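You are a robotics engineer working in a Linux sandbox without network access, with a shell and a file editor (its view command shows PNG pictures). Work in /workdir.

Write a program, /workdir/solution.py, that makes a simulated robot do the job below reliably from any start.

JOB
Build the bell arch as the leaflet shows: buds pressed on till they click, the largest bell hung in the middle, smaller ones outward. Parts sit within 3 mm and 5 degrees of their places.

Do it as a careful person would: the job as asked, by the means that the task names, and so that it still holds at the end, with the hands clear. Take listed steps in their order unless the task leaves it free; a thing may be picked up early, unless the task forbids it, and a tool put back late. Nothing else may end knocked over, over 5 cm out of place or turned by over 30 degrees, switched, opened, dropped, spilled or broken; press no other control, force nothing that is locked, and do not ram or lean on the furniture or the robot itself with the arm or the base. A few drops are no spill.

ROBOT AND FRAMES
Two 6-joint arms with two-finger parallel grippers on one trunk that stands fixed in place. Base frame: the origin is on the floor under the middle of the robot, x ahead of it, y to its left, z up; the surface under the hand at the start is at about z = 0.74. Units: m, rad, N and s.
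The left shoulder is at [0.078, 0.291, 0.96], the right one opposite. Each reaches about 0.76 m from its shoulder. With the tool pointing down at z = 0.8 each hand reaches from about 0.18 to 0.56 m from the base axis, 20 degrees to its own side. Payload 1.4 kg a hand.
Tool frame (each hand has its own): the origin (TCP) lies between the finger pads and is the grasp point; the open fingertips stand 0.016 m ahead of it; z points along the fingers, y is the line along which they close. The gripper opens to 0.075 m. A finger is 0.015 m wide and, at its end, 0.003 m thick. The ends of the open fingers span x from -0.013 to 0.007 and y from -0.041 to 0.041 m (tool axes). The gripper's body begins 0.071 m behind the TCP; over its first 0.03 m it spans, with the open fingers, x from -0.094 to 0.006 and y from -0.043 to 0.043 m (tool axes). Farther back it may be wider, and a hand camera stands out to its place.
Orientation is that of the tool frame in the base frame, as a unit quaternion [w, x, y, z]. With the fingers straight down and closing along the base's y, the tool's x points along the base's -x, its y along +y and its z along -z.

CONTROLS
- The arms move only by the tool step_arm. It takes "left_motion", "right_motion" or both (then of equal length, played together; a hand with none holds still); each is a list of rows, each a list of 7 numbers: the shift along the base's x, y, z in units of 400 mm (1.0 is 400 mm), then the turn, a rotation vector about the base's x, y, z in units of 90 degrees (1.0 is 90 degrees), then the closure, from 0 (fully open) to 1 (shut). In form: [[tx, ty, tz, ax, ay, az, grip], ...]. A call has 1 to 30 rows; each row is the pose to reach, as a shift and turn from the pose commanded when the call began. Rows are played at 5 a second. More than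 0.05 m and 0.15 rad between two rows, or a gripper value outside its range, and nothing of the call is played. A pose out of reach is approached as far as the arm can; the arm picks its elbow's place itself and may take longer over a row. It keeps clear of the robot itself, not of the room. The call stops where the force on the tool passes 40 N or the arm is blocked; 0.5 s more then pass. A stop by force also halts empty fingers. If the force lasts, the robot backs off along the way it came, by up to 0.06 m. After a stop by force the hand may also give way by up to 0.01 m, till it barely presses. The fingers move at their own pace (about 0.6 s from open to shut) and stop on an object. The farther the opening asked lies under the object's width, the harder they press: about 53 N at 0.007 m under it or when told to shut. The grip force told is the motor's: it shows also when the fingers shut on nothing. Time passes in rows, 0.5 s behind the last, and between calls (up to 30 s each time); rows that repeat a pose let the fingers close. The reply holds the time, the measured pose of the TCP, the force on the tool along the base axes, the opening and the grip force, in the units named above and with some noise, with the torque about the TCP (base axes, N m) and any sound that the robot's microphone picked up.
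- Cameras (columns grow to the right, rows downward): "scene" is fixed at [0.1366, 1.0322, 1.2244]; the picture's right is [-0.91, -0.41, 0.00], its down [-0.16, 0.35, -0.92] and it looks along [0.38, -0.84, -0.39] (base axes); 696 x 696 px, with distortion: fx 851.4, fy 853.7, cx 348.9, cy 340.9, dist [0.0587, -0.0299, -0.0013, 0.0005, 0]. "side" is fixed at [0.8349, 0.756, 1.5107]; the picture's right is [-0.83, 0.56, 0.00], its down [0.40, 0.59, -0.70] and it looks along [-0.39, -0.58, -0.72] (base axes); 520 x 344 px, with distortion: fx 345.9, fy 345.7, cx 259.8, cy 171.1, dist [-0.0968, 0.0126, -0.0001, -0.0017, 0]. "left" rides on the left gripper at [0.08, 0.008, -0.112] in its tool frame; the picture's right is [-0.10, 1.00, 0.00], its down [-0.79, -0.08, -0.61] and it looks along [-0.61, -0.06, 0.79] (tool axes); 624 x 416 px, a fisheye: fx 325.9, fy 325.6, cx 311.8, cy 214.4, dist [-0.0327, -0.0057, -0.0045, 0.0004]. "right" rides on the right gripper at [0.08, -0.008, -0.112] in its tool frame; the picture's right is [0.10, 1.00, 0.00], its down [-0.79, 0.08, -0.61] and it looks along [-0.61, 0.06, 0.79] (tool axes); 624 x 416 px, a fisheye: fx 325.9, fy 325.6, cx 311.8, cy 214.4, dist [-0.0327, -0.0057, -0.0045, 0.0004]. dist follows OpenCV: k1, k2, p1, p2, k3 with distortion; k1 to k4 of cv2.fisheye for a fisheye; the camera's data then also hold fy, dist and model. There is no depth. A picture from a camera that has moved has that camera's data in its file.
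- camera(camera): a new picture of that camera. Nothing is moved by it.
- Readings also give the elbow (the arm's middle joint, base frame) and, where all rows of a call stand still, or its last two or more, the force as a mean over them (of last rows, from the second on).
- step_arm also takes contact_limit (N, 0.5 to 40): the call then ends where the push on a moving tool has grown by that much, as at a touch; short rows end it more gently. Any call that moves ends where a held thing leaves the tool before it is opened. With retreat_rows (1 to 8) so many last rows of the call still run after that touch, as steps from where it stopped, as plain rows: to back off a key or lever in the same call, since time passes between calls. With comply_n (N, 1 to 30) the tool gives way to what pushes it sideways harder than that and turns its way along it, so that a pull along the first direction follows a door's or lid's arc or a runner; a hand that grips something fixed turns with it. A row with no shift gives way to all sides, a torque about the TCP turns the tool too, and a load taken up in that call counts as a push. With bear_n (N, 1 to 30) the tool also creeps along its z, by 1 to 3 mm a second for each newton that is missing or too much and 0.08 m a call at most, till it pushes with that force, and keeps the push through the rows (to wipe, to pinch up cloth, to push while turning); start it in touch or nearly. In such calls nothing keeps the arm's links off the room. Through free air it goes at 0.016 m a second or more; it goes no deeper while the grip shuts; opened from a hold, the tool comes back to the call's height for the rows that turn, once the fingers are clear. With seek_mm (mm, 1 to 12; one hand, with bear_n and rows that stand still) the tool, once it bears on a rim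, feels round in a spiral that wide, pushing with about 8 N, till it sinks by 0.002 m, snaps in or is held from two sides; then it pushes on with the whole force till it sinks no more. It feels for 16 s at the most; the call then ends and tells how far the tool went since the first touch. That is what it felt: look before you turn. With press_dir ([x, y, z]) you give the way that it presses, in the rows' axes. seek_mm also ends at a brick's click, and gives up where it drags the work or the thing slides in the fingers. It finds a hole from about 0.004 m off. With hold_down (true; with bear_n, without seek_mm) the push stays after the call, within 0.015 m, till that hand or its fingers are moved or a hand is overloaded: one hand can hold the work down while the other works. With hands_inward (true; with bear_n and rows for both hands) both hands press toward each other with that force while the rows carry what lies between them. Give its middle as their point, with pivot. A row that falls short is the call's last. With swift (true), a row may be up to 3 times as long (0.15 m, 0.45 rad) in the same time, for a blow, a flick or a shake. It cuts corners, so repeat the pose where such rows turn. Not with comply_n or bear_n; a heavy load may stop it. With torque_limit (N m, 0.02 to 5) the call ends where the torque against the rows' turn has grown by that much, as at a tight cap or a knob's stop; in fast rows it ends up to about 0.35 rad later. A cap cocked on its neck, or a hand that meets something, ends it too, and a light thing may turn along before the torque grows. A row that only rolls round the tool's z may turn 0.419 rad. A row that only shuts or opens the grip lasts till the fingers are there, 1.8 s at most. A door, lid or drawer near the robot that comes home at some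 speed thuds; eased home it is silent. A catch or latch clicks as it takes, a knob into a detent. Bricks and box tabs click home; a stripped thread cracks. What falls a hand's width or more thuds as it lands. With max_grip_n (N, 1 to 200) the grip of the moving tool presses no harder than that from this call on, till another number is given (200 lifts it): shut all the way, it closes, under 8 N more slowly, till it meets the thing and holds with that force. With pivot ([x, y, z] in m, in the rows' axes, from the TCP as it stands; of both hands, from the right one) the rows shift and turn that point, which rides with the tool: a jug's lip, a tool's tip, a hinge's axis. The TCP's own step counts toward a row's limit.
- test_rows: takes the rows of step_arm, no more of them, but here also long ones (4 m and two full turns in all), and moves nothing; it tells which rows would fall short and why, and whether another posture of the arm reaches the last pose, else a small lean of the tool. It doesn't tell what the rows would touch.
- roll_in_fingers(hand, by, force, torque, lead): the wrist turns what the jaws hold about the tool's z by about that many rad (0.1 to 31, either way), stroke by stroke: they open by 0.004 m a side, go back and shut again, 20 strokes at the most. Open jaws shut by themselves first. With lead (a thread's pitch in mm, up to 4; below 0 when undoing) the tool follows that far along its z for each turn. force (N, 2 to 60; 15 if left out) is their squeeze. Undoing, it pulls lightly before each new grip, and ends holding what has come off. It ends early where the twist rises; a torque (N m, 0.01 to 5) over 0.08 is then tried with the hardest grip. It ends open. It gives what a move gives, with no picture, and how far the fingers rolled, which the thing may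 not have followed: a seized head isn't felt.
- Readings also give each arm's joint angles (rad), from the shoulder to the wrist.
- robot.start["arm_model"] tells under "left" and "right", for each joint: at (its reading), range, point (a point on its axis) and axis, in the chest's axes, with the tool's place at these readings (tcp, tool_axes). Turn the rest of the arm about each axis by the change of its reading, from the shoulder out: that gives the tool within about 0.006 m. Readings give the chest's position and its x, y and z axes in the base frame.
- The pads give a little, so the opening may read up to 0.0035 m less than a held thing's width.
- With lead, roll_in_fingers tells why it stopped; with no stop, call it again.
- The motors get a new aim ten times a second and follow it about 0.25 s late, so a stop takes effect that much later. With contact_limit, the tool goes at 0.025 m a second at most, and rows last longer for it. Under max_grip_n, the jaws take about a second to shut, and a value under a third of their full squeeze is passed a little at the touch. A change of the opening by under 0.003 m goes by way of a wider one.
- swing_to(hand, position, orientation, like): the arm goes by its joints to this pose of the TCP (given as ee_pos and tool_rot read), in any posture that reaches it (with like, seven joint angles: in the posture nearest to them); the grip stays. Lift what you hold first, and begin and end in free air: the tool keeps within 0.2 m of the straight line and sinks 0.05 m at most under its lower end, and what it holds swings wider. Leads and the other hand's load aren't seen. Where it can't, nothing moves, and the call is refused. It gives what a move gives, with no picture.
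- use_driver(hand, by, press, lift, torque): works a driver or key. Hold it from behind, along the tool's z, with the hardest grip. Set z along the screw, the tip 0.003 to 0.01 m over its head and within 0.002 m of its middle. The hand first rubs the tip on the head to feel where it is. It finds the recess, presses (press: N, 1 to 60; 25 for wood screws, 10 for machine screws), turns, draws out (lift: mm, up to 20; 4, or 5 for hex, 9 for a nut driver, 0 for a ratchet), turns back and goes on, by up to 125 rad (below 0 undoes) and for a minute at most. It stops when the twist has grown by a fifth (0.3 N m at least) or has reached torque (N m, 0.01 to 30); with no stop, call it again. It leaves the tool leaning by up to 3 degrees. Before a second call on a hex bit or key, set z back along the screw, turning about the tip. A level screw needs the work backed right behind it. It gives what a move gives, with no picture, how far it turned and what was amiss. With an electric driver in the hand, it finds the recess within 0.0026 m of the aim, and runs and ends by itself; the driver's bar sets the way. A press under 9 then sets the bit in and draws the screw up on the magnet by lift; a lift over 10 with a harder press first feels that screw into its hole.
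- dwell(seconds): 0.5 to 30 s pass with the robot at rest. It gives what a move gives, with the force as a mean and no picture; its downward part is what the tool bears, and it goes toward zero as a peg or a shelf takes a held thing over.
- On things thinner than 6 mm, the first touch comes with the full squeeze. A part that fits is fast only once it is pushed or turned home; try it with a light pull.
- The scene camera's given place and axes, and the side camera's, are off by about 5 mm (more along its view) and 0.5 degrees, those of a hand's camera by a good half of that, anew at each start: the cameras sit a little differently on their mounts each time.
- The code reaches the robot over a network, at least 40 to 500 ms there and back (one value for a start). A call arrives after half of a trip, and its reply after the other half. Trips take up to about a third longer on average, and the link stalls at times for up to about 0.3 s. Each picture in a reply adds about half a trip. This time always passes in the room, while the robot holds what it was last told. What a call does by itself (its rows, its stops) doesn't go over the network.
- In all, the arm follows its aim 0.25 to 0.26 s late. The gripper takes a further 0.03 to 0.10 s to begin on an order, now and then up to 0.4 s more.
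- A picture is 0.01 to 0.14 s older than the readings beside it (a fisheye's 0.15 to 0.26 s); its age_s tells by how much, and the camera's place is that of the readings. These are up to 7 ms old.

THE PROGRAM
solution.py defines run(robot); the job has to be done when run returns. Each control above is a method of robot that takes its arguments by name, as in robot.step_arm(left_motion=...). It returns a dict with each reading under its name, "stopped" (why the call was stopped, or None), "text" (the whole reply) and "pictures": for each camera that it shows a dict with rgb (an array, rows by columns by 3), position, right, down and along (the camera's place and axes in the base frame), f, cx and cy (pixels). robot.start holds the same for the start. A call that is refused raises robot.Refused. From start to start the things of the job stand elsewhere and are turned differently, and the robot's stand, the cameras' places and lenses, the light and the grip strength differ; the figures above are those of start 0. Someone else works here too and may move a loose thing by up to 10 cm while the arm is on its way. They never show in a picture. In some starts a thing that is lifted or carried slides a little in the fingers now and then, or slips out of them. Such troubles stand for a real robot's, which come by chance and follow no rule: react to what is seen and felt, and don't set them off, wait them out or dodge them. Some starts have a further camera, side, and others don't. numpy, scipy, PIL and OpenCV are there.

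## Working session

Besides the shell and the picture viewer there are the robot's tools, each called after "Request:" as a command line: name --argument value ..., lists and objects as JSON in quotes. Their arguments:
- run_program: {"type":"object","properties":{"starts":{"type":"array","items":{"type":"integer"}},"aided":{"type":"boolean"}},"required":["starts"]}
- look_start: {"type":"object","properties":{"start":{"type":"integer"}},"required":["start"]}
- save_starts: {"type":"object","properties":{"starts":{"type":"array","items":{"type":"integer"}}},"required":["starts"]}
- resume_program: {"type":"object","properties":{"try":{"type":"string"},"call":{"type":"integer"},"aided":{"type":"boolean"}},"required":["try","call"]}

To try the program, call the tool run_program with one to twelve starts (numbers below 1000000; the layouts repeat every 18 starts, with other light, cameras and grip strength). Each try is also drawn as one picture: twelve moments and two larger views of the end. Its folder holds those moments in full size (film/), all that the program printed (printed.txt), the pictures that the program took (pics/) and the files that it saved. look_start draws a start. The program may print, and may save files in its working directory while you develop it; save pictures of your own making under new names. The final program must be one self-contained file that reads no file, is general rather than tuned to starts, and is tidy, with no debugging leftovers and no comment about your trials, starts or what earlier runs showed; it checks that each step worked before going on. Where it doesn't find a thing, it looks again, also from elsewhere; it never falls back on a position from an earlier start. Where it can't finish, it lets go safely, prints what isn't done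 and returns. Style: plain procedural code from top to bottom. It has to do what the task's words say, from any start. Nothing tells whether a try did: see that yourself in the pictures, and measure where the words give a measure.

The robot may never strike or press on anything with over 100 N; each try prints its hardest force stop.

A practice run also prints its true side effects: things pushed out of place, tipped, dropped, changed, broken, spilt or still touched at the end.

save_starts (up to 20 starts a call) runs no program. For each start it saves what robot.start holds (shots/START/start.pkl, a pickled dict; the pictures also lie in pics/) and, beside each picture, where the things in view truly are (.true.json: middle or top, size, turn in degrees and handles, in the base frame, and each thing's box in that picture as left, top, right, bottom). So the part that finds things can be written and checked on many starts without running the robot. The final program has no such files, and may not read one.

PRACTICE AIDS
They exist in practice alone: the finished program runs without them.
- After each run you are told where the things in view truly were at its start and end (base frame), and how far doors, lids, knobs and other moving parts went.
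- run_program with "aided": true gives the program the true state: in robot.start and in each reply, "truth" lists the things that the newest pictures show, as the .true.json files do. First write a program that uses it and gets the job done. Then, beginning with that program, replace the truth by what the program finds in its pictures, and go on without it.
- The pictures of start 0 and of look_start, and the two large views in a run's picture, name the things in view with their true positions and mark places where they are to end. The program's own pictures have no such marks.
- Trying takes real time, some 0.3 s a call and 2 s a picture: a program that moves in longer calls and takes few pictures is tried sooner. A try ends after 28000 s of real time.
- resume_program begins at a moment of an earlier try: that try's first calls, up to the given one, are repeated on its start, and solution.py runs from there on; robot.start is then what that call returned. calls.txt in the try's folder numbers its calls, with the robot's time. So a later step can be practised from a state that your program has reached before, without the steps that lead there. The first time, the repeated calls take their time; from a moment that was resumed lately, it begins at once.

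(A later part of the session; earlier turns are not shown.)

View /workdir/tmp/a.png

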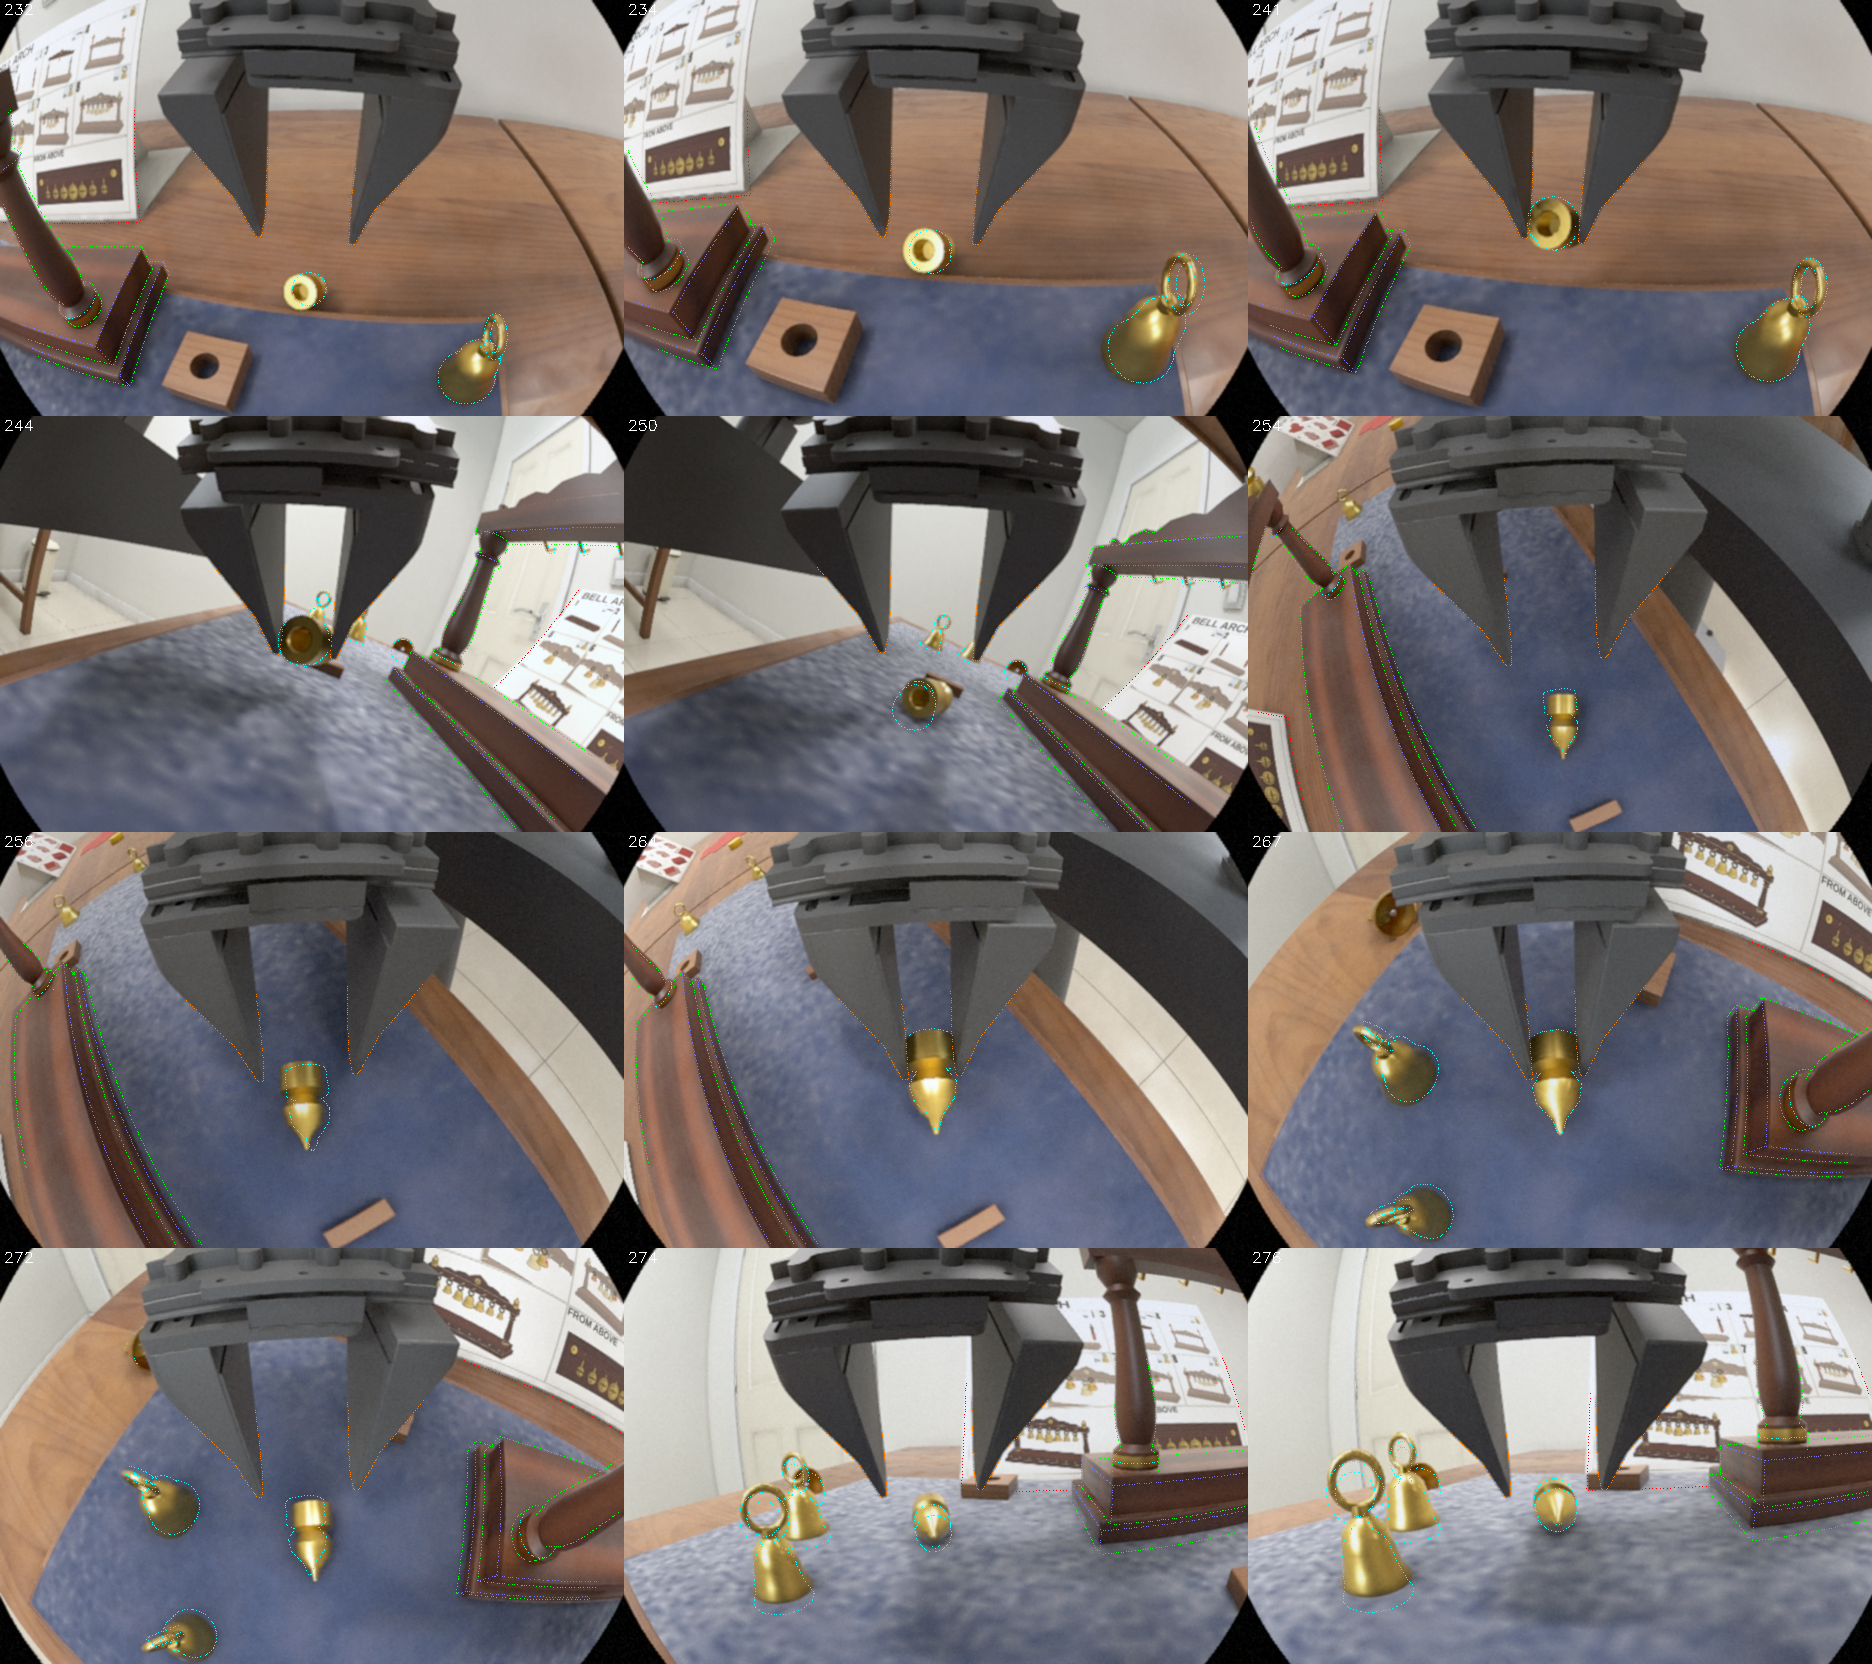

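```bash
cd /workdir && ls && ls src && wc -l src/*.py && cat build.sh && cat dev/cfg.py
```

```text
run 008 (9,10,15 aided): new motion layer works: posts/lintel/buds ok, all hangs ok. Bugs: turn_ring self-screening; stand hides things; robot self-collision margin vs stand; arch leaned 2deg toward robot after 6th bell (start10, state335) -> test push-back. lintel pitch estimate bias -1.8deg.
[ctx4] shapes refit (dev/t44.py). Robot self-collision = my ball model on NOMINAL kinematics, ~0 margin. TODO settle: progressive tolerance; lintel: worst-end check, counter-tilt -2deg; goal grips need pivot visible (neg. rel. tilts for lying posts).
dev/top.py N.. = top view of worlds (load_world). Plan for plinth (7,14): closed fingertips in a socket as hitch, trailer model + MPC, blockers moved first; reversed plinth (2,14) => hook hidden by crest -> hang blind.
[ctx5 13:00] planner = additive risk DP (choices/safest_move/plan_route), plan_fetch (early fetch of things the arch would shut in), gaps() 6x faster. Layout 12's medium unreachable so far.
[ctx5 13:20] skills/main rewritten (confirm, is_down, find_arch, set_upright/nudge_crest). run 009 = first run of these, aided
build.sh
dev
pics
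runs
shots
solution.py
src
start0
tmp
10_geometry.py
15_sizes.py
20_shapes.py
30_paths.py
40_fit.py
50_arm.py
60_look.py
65_find.py
70_plan.py
75_search.py
80_skills.py
85_plinth.py
90_main.py
   158 src/10_geometry.py
    23 src/15_sizes.py
   182 src/20_shapes.py
   146 src/30_paths.py
   218 src/40_fit.py
   212 src/50_arm.py
   100 src/60_look.py
   323 src/65_find.py
   304 src/70_plan.py
   100 src/75_search.py
   533 src/80_skills.py
   144 src/85_plinth.py
    88 src/90_main.py
  2531 total
#!/bin/bash
# ./build.sh            -> clean solution.py ; ./build.sh dev/exp_run.py -> dev build with debug prints
cd /workdir
if [ $# -eq 0 ]; then cat src/*.py | grep -v -E '^\s*print\("(  |no move)' > solution.py; else cat src/*.py $@ > solution.py; fi
python -c "import ast;ast.parse(open('solution.py').read())" && wc -l solution.py
resume=('026_start182',230)
stop='large'
```

```bash
cd /workdir && cat src/50_arm.py && sed -n 1,260p src/80_skills.py
```

```text
# ---------------------------------------------------------------- driving an arm
# A joint rests short of its command by a friction that grows with its load, and its link lies off its reading by an offset,
# by a sag under the arm's weight and by the play of its gear. The readings are true near the ready posture.
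# Shoulder and elbow stick and then jump, so fine corrections are left to the other joints.

FRICTION, LOAD_FRICTION = np.array([0.4, 0.28, 0.4, 0.72, 0.68, 0.74]) * DEG, np.array([0, 0.13, 0.115, 0.3, 0.78, 0]) * DEG
DROOP, RESTING_LAG = np.array([0, -0.033, -0.035, -0.17, -0.6, 0]) * DEG, np.array([2, 0.75, 0.75, 2, 2, 2])
SCATTER = np.array([0.12, 0.35, 0.3, 0.12, 0.08, 0.15]) * DEG
GEAR_PLAY = np.array([0.15, 0.03, 0.05, 0.06, 0.08, 0.08]) * DEG
USUAL_OFFSETS, USUAL_SAG = np.array([0, 0.21, -0.1, -0.87, 0, 0]) * DEG, np.array([0, 0.03, 0.24, 0.25, 0.8, 0]) * DEG
READY = solve_joints(frame(), frame(TOOL_DOWN, (0.24, 0, 0.02)))
ERROR_SPREAD = np.r_[np.array([0.4, 0.25, 0.5, 3, 1.2, 2.2]) * DEG, 1.3 * MM, 1.0 * MM, 0.6 * MM, 0.3 * DEG, 1.0 * DEG]
FULL_OPENING, TCP, STRETCHED = 0.075, np.zeros(3), 52 * DEG


def slopes(base, q, point=TCP):
    """How a point of the tool shifts and how the tool turns with each joint."""
    now, near = tool_pose(base, q), tool_pose(base, q + 1e-4 * np.eye(6))
    return np.c_[near[:, :3, :3] @ point + near[:, :3, 3] - apply(now, point), rotvec(near[:, :3, :3] @ now[:3, :3].T)].T / 1e-4


def misfit(T, aim, point=TCP):
    return np.r_[apply(aim, point) - apply(T, point), rotvec(aim[:3, :3] @ T[:3, :3].T)]


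def read_joints(reply, hand):
    """The joint angles, whose own readings are coarse, refined by the reading of the tool's pose."""
    q, s = reply[hand + "_joint angles"], SIDE[hand]
    q = np.array([-s * q[0], q[1], q[3], q[4], s * (q[5] - np.pi / 2), s * q[6]])
    T = frame(Rotation.from_quat(np.roll(reply[hand + "_tool_rot"], -1)).as_matrix(), reply[hand + "_ee_pos"])
    weights = np.repeat([12.0, 1.0], 3)
    slope = weights[:, None] * slopes(arm_base(hand), q)
    return q + np.linalg.solve(slope.T @ slope + np.eye(6), slope.T @ (weights * misfit(tool_pose(arm_base(hand), q), T)))


def with_errors(arm, errors):
    """A copy of the arm with these joint offsets, shift of the base and extra sag of the wrist."""
    shift = (tool_pose(frame(), READY) - tool_pose(frame(), READY + errors[:6]))[:3, 3] + errors[6:9] + 0.0052 * UP
    base = frame(turn(1, -1.0 * DEG), arm_base(arm.hand)[:3, 3] + shift)
    return SimpleNamespace(**dict(vars(arm), base=base, offsets=USUAL_OFFSETS + errors[:6], sag=USUAL_SAG + np.r_[0, 0, 0, errors[9:], 0]))


def new_arm(reply, hand):
    read, picture = read_joints(reply, hand), reply["pictures"][hand]
    grey = picture["rgb"][360:400, 260:360].mean((0, 1))
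    mount = inverse(tool_pose(arm_base(hand), read)) @ camera_pose(picture)
    arm = SimpleNamespace(hand=hand, cast=grey / grey.mean(), mount=mount, read=read, command=read, side=np.zeros(6),
                          asked=FULL_OPENING, opening=reply[hand + "_gripper_width"], heard="", held=None, bearing=False)
    return with_errors(arm, np.zeros(len(ERROR_SPREAD)))


def link_angles(arm, read, side):
    return read + arm.offsets + arm.sag * gravity_torques(read) - GEAR_PLAY * side


def posture(arm):
    return link_angles(arm, arm.read, arm.side)


def pose(arm):
    return tool_pose(arm.base, posture(arm))


def play_side(side, change):
    return np.clip(side + change / GEAR_PLAY, -1, 1)


def friction_at(q):
    """Each joint's friction in this posture, and the lead that its command needs to bear the load."""
    torques = gravity_torques(q)
    return FRICTION + LOAD_FRICTION * np.abs(torques), DROOP * torques


def commands(arm, postures, touching):
    """The joint commands under which the links pass through these postures, none too far from the one before."""
    start, side, (friction, droop) = posture(arm), arm.side, friction_at(arm.read)
    lag = (arm.command - arm.read - droop) / friction
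    aims, before, lead = [arm.command], start, np.clip(lag, -RESTING_LAG, RESTING_LAG)
    for q in postures:
        way = np.sign(q - before) * (np.abs(q - before) > 0.02 * DEG)
        kept = (way * lag > 0.5) * (1.0 if touching else np.exp(-np.abs(q - start) / (1.5 * DEG)))
        side, lead = np.where(way, way, side), np.where(way, kept * lag + (1 - kept) * way, lead)
        read, before = q, np.where(way, q, before)
        for _ in range(3):
            read = read + q - link_angles(arm, read, side)
        friction, droop = friction_at(read)
        aim = read + droop + lead * friction
        step = misfit(*tool_pose(frame(), [aims[-1], aim]))
        count = int(max(np.linalg.norm(step[:3]) / 0.046, np.linalg.norm(step[3:]) / 0.142)) + 1
        aims += list(np.linspace(aims[-1], aim, count + 1)[1:])
    return np.array(aims[1:])


def motion_rows(arm, aims):
    start, T = tool_pose(frame(), arm.command), tool_pose(frame(), aims)
    return np.c_[(T[:, :3, 3] - start[:3, 3]) / 0.4, rotvec(T[:, :3, :3] @ start[:3, :3].T) / (np.pi / 2),
                 np.full(len(T), np.clip(1 - arm.asked / FULL_OPENING, 0, 1))].tolist()


def take_readings(arm, reply, aims, whole, touching):
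    """Follow the joints' friction and play through the commands that were played."""
    read = read_joints(reply, arm.hand)
    if not whole:
        aims = aims[:np.argmin(np.abs(aims - read).max(1))]
    guess, run, (friction, droop) = arm.read, np.zeros(6), friction_at(read)
    for aim in aims - droop:
        change = np.clip(guess, aim - friction, aim + friction) - guess
        guess, run = guess + change, np.where(change * run < 0, 0, run) + change
        arm.side = play_side(arm.side, change)
    travelled = np.abs(run) > 2.5 * DEG
    arm.side = np.where(travelled, arm.side, play_side(arm.side, read - guess))
    lag = (aims[-1] - read if whole else 0) - droop
    if whole and not touching:
        sliding = travelled | ((read - arm.read) * np.sign(run) > 0.3 * DEG)
        lag = np.clip(lag + 0.4 * sliding * (np.sign(run) * friction - lag), -2.5 * friction, 2.5 * friction)
    arm.read, arm.command, arm.opening = read, read + droop + lag, reply[arm.hand + "_gripper_width"]
    arm.heard, arm.bearing = arm.heard + " " + reply.get("heard", ""), reply[arm.hand + "_ft_force"][2] > 17


def send(job, arm, aims, touching=False, **options):
    """Play these joint commands, one a row. False if the arm was stopped."""
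    for first in range(0, len(aims), 30):
        try:
            reply = job.robot.step_arm(**{arm.hand + "_motion": motion_rows(arm, aims[first:first + 30])}, **options)
        except job.robot.Refused:
            return False
        whole = not reply["stopped"] and not any(" hand " in key for key in reply)
        take_readings(arm, reply, aims[first:first + 30], whole, touching or first + 30 < len(aims))
        job.clicks += sum(sign * reply.get("heard", "").count(sound) for sound, sign in (("snap", 1), ("click", 1), ("pop", -1)))
        if not whole:
            return False
    return True


def play(job, arm, postures, touching=False, **options):
    """Take the arm through these postures. False if it was stopped. When touching, it keeps up its push."""
    return send(job, arm, commands(arm, postures, touching), touching, **options)


def shift_to(job, arm, q):
    """Take the arm to a posture close by; gently if it reaches far out, or it would swing past."""
    if q[2] > 70 * DEG:
        return play(job, arm, timed(arm, [posture(arm), q], 0.5))
    change = commands(arm, [q], False)[-1] - arm.command
    return send(job, arm, arm.command + np.array([0.2, 0.45, 0.7, 0.9, 1, 1])[:, None] * change)


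def clicked(arm):
    """Whether the held thing was heard to click, with no pop after it."""
    return arm.held is not None and max(arm.heard.rfind("snap"), arm.heard.rfind("click")) > arm.heard.rfind("pop")


def set_fingers(job, arm, opening, **options):
    """Open or shut the fingers and wait till they are still."""
    arm.asked = opening
    for _ in range(4):
        before = arm.opening
        play(job, arm, [posture(arm)] * 2, **options)
        if min(abs(arm.opening - before), abs(arm.opening - opening)) < 0.001:
            return


def glide(job, arm, T, step=0.008, touching=False):
    """Take the tool to T in a straight line."""
    miss = misfit(pose(arm), T)
    count = int(max(np.linalg.norm(miss[:3]), 0.2 * np.linalg.norm(miss[3:])) / step) + 1
    rows = [q for q in solve_joints(arm.base, blend(pose(arm), T, np.r_[1:count + 1, count] / count)) if joint_room(arm, q) > -0.02]
    return play(job, arm, rows or [posture(arm)], touching)


def settle(job, arm, T, tolerance, points=(TCP,), hover=None):
    """Bring some points of the tool to where they lie in T, stirring as few joints as will do.

    With hover, they are to stay about so far above, on the arc that the shoulder alone will lower them along.
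    """
    def too_low(miss):
        return np.maximum(10 * miss[2::6] - hover / 2, 0).max() if hover else 0.0

    for tolerance in tolerance * np.linspace(1, 2.5, 9 if tolerance < 0.001 else 4):
        q, miss, slope = posture(arm), [], []
        for point in points:
            weights, moves = np.diag([1, 1, 1, 0.03, 0.03, 0.03]), slopes(arm.base, q, point)
            if hover:
                weights[:3, 2] = np.r_[-moves[:2, 1] / moves[2, 1], 0.1]
            miss.append(weights @ misfit(pose(arm), T, point) + 0.1 * (hover or 0) * np.eye(6)[2])
            slope.append(weights @ moves)
        miss, slope = np.concatenate(miss), np.vstack(slope)
        if np.all(np.linalg.norm(miss.reshape(-1, 2, 3), axis=2) < (tolerance, max(tolerance, 0.0007))) and too_low(miss) < 0.001:
            return
        best, change = np.linalg.norm(miss) + too_low(miss), None
        for joints in (list(some) for count in range(1, 7) for some in combinations(range(6), count)):
            steps = np.linalg.solve(slope[:, joints].T @ slope[:, joints] + 1e-5 * np.eye(len(joints)), slope[:, joints].T @ miss)
            left = np.linalg.norm(np.r_[miss - slope[:, joints] @ steps, 0.6 * (np.linalg.norm(slope, axis=0) * SCATTER)[joints]])
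            left += too_low(miss - slope[:, joints] @ steps) + 0.1 * steps @ steps
            if left < best:
                best, change = left, np.eye(6)[:, joints] @ steps
        if change is None or clicked(arm) or arm.bearing and miss[2] < 0 or not shift_to(job, arm, q + change):
            return


def height_over(arm, T, points):
    """How far the highest of some points of the tool is above where it lies in T."""
    return (apply(pose(arm), points) - apply(T, points))[:, 2].max()


def sink(job, arm, point, by):
    """Lower a point of the tool by the shoulder alone."""
    q = posture(arm)
    change = -np.eye(6)[1] * by / slopes(arm.base, q, point)[2, 1]
    return play(job, arm, q + np.array([0.3, 0.55, 0.8, 1, 1])[:, None] * change, touching=True)


# ---------------------------------------------------------------- keeping things in sight

def refit(job, thing, views, shift=0.004):
    """Fit a loose thing anew where it is believed to lie. False if it is not there."""
    if thing.kind in ("plinth", "lintel"):
        found = match_shape(job, thing, thing.T, views, [shift, shift, 0.0015, 0.01, 0.02, 0.02], (14, 7, 4, 2), 150, 4.0)
    else:
        found = settled_match(job, thing, thing.T, views, shift, (14, 7, 4, 2), 150)
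        found = polish(job, thing, found, views) if found["match"] > 0.25 and len(views) == 1 else found
        unturned = match_shape(job, thing, thing.T, views, np.minimum(resting_spread(thing.T, shift), 0.02), (14, 7, 4, 2), 150)
        found = unturned if thing.T[2, 2] < 0.9 and unturned["match"] > found["match"] - 0.08 else found
    if found["match"] < 0.3 or found["count"] < 25:
        return False
    flipped = thing.kind in BELLS and thing.T[:3, 1] @ found["T"][:3, 1] < 0
    thing.T = found["T"] @ frame(turn(2, np.pi * flipped))
    return True


def holds(arm):
    return arm.opening > arm.least_opening


def fit_held(job, arm, view):
    """Update where the held thing sits in the fingers, allowing for a slip. False if it is neither there nor screened."""
    thing, back, first = arm.held, inverse(arm.mount), arm.first_grasp
    pivot = inverse(first)[:3, 3]
    targets = [(view, job.shapes[thing.kind], screens(job, view, thing))]
    spin = 0.15 * np.abs(first[:3, 2]) * (thing.kind in BELLS)
    tries = []
    for slack, reaches in ((1, (6, 4, 2, 2)), (3, (14, 7, 3, 2)), (8, (36, 16, 8, 4, 2))):
        spread = np.r_[0.0006 * slack, 0.0005, 0.0006 * slack, np.array([0.02, 0.03 * slack, 0.02]) + spin]
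        found = fit(targets, lambda x: [back @ nudged(first, x, pivot)], spread, reaches=reaches, guesses=100 * slack)
        tries.append(dict(found, match=found["match"] - 0.04 * (slack > 1), slipped=slack > 1))
    found = best_match(tries)
    if not holds(arm) or found["match"] < 0.27 or tries[0]["count"] < 30:
        return holds(arm) and tries[0]["count"] < 30
    arm.grasp = nudged(first, found["x"], pivot)
    arm.first_grasp = arm.grasp if found["slipped"] else first
    thing.T = pose(arm) @ arm.grasp
    return True


def arch_parts(job, *kinds):
    return [thing for thing in job.things if (thing.placed or thing.kind == "plinth") and thing.kind in (kinds or KIT)]


def fit_body(job, view, body, riders, point, spread, searches=((1, (10, 6, 3, 2)), (4, (32, 12, 6, 3, 2)))):
    """Fit some things as one body that turns about this point, and move its riders along. False if it is not seen there."""
    centre, back = frame(p=point), inverse(view["T"])
    targets = [(view, job.shapes[thing.kind], screens(job, view, thing)) for thing in body]

    def change(x):
        return nudged(centre, x) @ inverse(centre)

    tries = [fit(targets, lambda x: back @ change(x) @ np.array([thing.T for thing in body]), slack * np.array(spread),
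                 reaches=reaches, guesses=150 * slack) for slack, reaches in searches]
    found = tries[-1] if tries[-1]["match"] > tries[0]["match"] + 0.04 else tries[0]
    if found["match"] < 0.33 or found["count"] < 40:
        return False
    for thing in riders:
        thing.T = change(found["x"]) @ thing.T
    return True


def fit_support(job, view, kind, point):
    """Update the pose of what a part of this kind is to sit on. The posts have some play, and the lintel may lean."""
    if kind in BELLS:
        return fit_body(job, view, arch_parts(job, "lintel"), arch_parts(job, "lintel", "bud", *BELLS), point,
                        [0.002, 0.002, 0.0015, 0.006, 0.02, 0.008])
    plinth, posts = things_of(job, "plinth")[0], arch_parts(job, "post")
    for post in posts:
        post.T = in_socket(plinth.T, post.slot)
    wood = arch_parts(job, "plinth", "post", "lintel")
    if not fit_body(job, view, wood, arch_parts(job), point, [0.002, 0.002, 0.001, 0.004, 0.004, 0.008]):
        return False
    for post in posts * (kind != "post"):
        fit_body(job, view, [post], [post], post.T[:3, 3], [0.0003, 0.0003, 1e-5, 1e-4, 1e-4, 1e-4], [(1, (3, 2))])
    return True


def posts_stand(job, view):
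    """False if the picture shows that a post has left its socket."""
    fits = [match_shape(job, post, post.T, [view], [0.002, 0.002, 0.0005, 0.02, 0.02, 0.001], (10, 5, 3, 2), 100)
            for post in arch_parts(job, "post")]
    return all(found["match"] > 0.3 or found["count"] < 40 for found in fits)


def seated(job, thing, view):
    """Whether the picture shows a part at its place in the arch."""
    if not fit_support(job, view, thing.kind, middle_of(thing)):
        return False
    spot = places_of(job, thing.kind)[thing.slot]
    thing.T = spot.T
    spread = [0.003, 0.003, 0.002, 0.2, 0.2, 0.2] if thing.kind in BELLS else [0.0015] * 3 + [0.01] * 3
    found = match_shape(job, thing, spot.T, [view], spread, (12, 6, 3, 2), 200)
    miss = misfit(spot.T, found["T"], spot.pivot)
    print("  check", thing.kind, round(found["match"], 2), found["count"], miss[:3] * 1000, miss[3:] / DEG)
    return found["match"] > 0.33 and found["count"] > 30 and np.linalg.norm(miss[:2]) < 0.009 and abs(miss[2]) < 0.005


def confirm(job, thing, views):
    """Whether one of these views, or else of four new ones, shows a part at its place."""
    if any(seated(job, thing, view) for view in views if in_picture(view, pixels_of(view, middle_of(thing)))):
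        return True
    for count in range(4):
        views += filter(None, [look_at(job, middle_of(thing), views[len(views) - count:], 0.22, thing)])
        if views and seated(job, thing, views[-1]):
            return True
    return False


def check_placed(job, thing, views):
    """A part that no picture shows at its place is searched for. If it lies nowhere else either, it stays in doubt."""
    thing.seen = confirm(job, thing, views)
    if not thing.seen and not lose(job, thing):
        job.things.append(thing)
    thing.placed = True


# ---------------------------------------------------------------- taking and leaving

PROBES = ((0, 0), (-1, 0), (1, 0), (-2, 0), (2, 0), (0, 0), (0, 1), (0, -1), (-3, 0), (3, 0), (1, 1), (-1, -1), (1, -1), (-1, 1))


def let_go(job, arm, wider=0.014):
    """Open the fingers and draw them back."""
    if arm.held is not None:
        arm.held.T = pose(arm) @ arm.grasp
    arm.held = None
    set_fingers(job, arm, min(arm.opening + wider, FULL_OPENING), max_grip_n=200)
    glide(job, arm, backed(pose(arm)), 0.012)


def lookout(job, arm, thing, tool):
    """A pose above the grip from which the thing can be seen with the fingers well clear of it."""
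    tools = np.array([shifted(backed(tool, back), rise * UP) for back, rise in ((0.07, 0.01), (0.06, 0.0), (0.045, 0.0))])
    marks = rate(job, arm, tools[:, None], np.full(len(tools), arm.asked), obstacles(job, arm, thing))
    return tools[np.argmax(np.minimum(marks, 0.8))]


def look_round(job, point):
    """Look anew at the loose parts near a point, since one of them may have been moved."""
    view = look_at(job, point, [], 0.3)
    for thing in job.things if view else []:
        if thing.kind in STEPS and not thing.placed and np.linalg.norm(middle_of(thing) - point) < 0.2 and not refit(job, thing, [view]):
            lose(job, thing)


def reach(job, arm, T, tolerance):
    """Take the tool straight to T. False if something holds it up."""
    if glide(job, arm, T, 0.01) and np.linalg.norm(misfit(pose(arm), T)[:3]) < 0.017:
        settle(job, arm, T, tolerance)
    print("  reach", misfit(pose(arm), T)[:3] * 1000, arm.force) if np.linalg.norm(misfit(pose(arm), T)[:3]) > 0.006 else 0
    return np.linalg.norm(misfit(pose(arm), T)[:3]) < 0.011


def approach(job, arm, move):
    """Bring the open fingers from the lookout round a thing, going by pictures. Returns the tool's aim, or None."""
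    thing, planned, above, views = move.thing, move.thing.T, pose(arm), []
    for back, shift in ((0.03, 0.004), (0.012, 0.002), (0.0, 0.0)):
        views += [take_view(job, arm)] if shift else []
        seen = not shift or refit(job, thing, views, shift)
        change, tool = misfit(planned, thing.T, move.grip.point), thing.T @ inverse(planned) @ move.take
        if len(views) == 1 and (np.linalg.norm(change[:3]) > 0.008 or np.linalg.norm(change[3:]) > 0.25):
            return None
        if not (seen and reach(job, arm, backed(tool, back), 0.003 if back else 0.0012)):
            break
    else:
        return tool
    glide(job, arm, above, 0.012)
    job.refused.append((move.hand, move.take))
    print("  blocked" if seen else "  unseen")
    if seen:
        look_round(job, middle_of(thing))
    elif thing.placed:
        check_placed(job, thing, views)
    else:
        lose(job, thing)
    return None


def take(job, move):
    """Close the fingers on a thing. False if that has to be planned anew."""
    arm, thing, grip = job.arms[move.hand], move.thing, move.grip
    arm.asked = grip.gap
    if not (park(job, other_arm(job, arm)) and travel(job, arm, lookout(job, arm, thing, move.take))):
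        job.refused.append((move.hand, move.take))
        return False
    tool = approach(job, arm, move)
    if tool is None:
        return False
    set_fingers(job, arm, 0.0, max_grip_n=grip.force)
    print("  take", misfit(pose(arm), tool)[:3] * 1000, round(arm.opening * 1000, 1))
    move.origin, move.take = thing.T, pose(arm)
    if not grip.widths[0] < arm.opening + 0.001 < grip.widths[1]:
        let_go(job, arm, grip.gap - arm.opening)
        job.refused.append((move.hand, move.take))
        return False
    grasp = inverse(pose(arm)) @ thing.T
    arm.held, arm.grasp, arm.least_opening = thing, shifted(grasp, (0, -apply(grasp, grip.point)[1], 0)), 0.5 * grip.widths[0] - 0.001
    arm.first_grasp, arm.heard, thing.moves = arm.grasp, "", thing.moves + 1
    return True


def spot_now(job, move):
    return places_of(job, move.thing.kind)[move.spot.slot] if move.spot.goal else move.spot


def key_points(arm, spot):
    """The points of the held thing that have to be exact, in the tool's frame."""
    return apply(arm.grasp, [SPAN * MM * Y_AXIS, -SPAN * MM * Y_AXIS] if arm.held.kind == "lintel" else [spot.pivot])


def aim_for(job, arm, move):
    """The tool's pose in which the held thing is at its spot."""
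    kind, spot = move.thing.kind, spot_now(job, move)
    tool = spot.T @ inverse(move.spot.T) @ move.leave
    held = tool @ arm.grasp
    if kind == "lintel" and not move.pitch:
        tool = spot.T @ inverse(arm.grasp)
    elif kind in BELLS and spot.goal:
        tool = frame(turn(2, 0.6 * wrap(np.arctan2(*(spot.T[:3, :2].T @ held[:3, 1])), np.pi))) @ tool
    elif not move.pitch:
        tool = frame(rotation(np.cross(held[:3, 2], spot.T[:3, 2]))) @ tool
    tool = shifted(tool, apply(spot.T, spot.pivot) - apply(tool @ arm.grasp, spot.pivot))
    skin = job.shapes[kind]["spots"]
    return shifted(tool, (not spot.goal) * (apply(spot.T, skin)[:, 2].min() - apply(tool @ arm.grasp, skin)[:, 2].min()) * UP)


def cannot_go_on(job, arm, move, tool, view):
    """Whether the aim is out of reach, a post is missing under the lintel, or a held post has turned so far in the fingers
    that the hand would lack room or see the socket edge on."""
    if joint_room(arm, solve_joints(arm.base, tool)) < 0 or arm.held.kind == "lintel" and not posts_stand(job, view):
        return True
    if arm.held.kind != "post" or np.linalg.norm(misfit(move.leave, tool)[3:]) < 6 * DEG:
        return False
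    steep = unit((tool @ arm.mount - tool @ arm.grasp)[:3, 3])[2]
    print("  steep", steep)
    return steep < 0.05 or np.isinf(rate(job, arm, tool[None, None], np.array([arm.opening]), obstacles(job, arm, arm.held))[0])


def line_up(job, arm, move, by, tolerance, hover=None):
    """Bring the held thing to its goal shifted by so much, going by pictures of both. Returns the tool's aim, or None."""
    tool = shifted(aim_for(job, arm, move), by)
    for _ in range(3):
        settle(job, arm, tool, max(tolerance, 0.001), key_points(arm, move.spot), hover)
        view, spot = take_view(job, arm), spot_now(job, move)
        if clicked(arm) or not (fit_held(job, arm, view) and fit_support(job, view, arm.held.kind, apply(spot.T, spot.pivot))):
            return None
        before, tool = tool, shifted(aim_for(job, arm, move), by)
        if cannot_go_on(job, arm, move, tool, view):
            return None
        if np.linalg.norm(misfit(before, tool)[3:]) > 4 * DEG:
            glide(job, arm, shifted(tool, (hover or 0) * UP), 0.005)
        if max(np.linalg.norm(misfit(before, tool, point)[:3]) for point in key_points(arm, move.spot)) < max(0.003, 2 * tolerance):
            break
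    settle(job, arm, tool, tolerance, key_points(arm, move.spot), hover)
    return tool if holds(arm) else None
```

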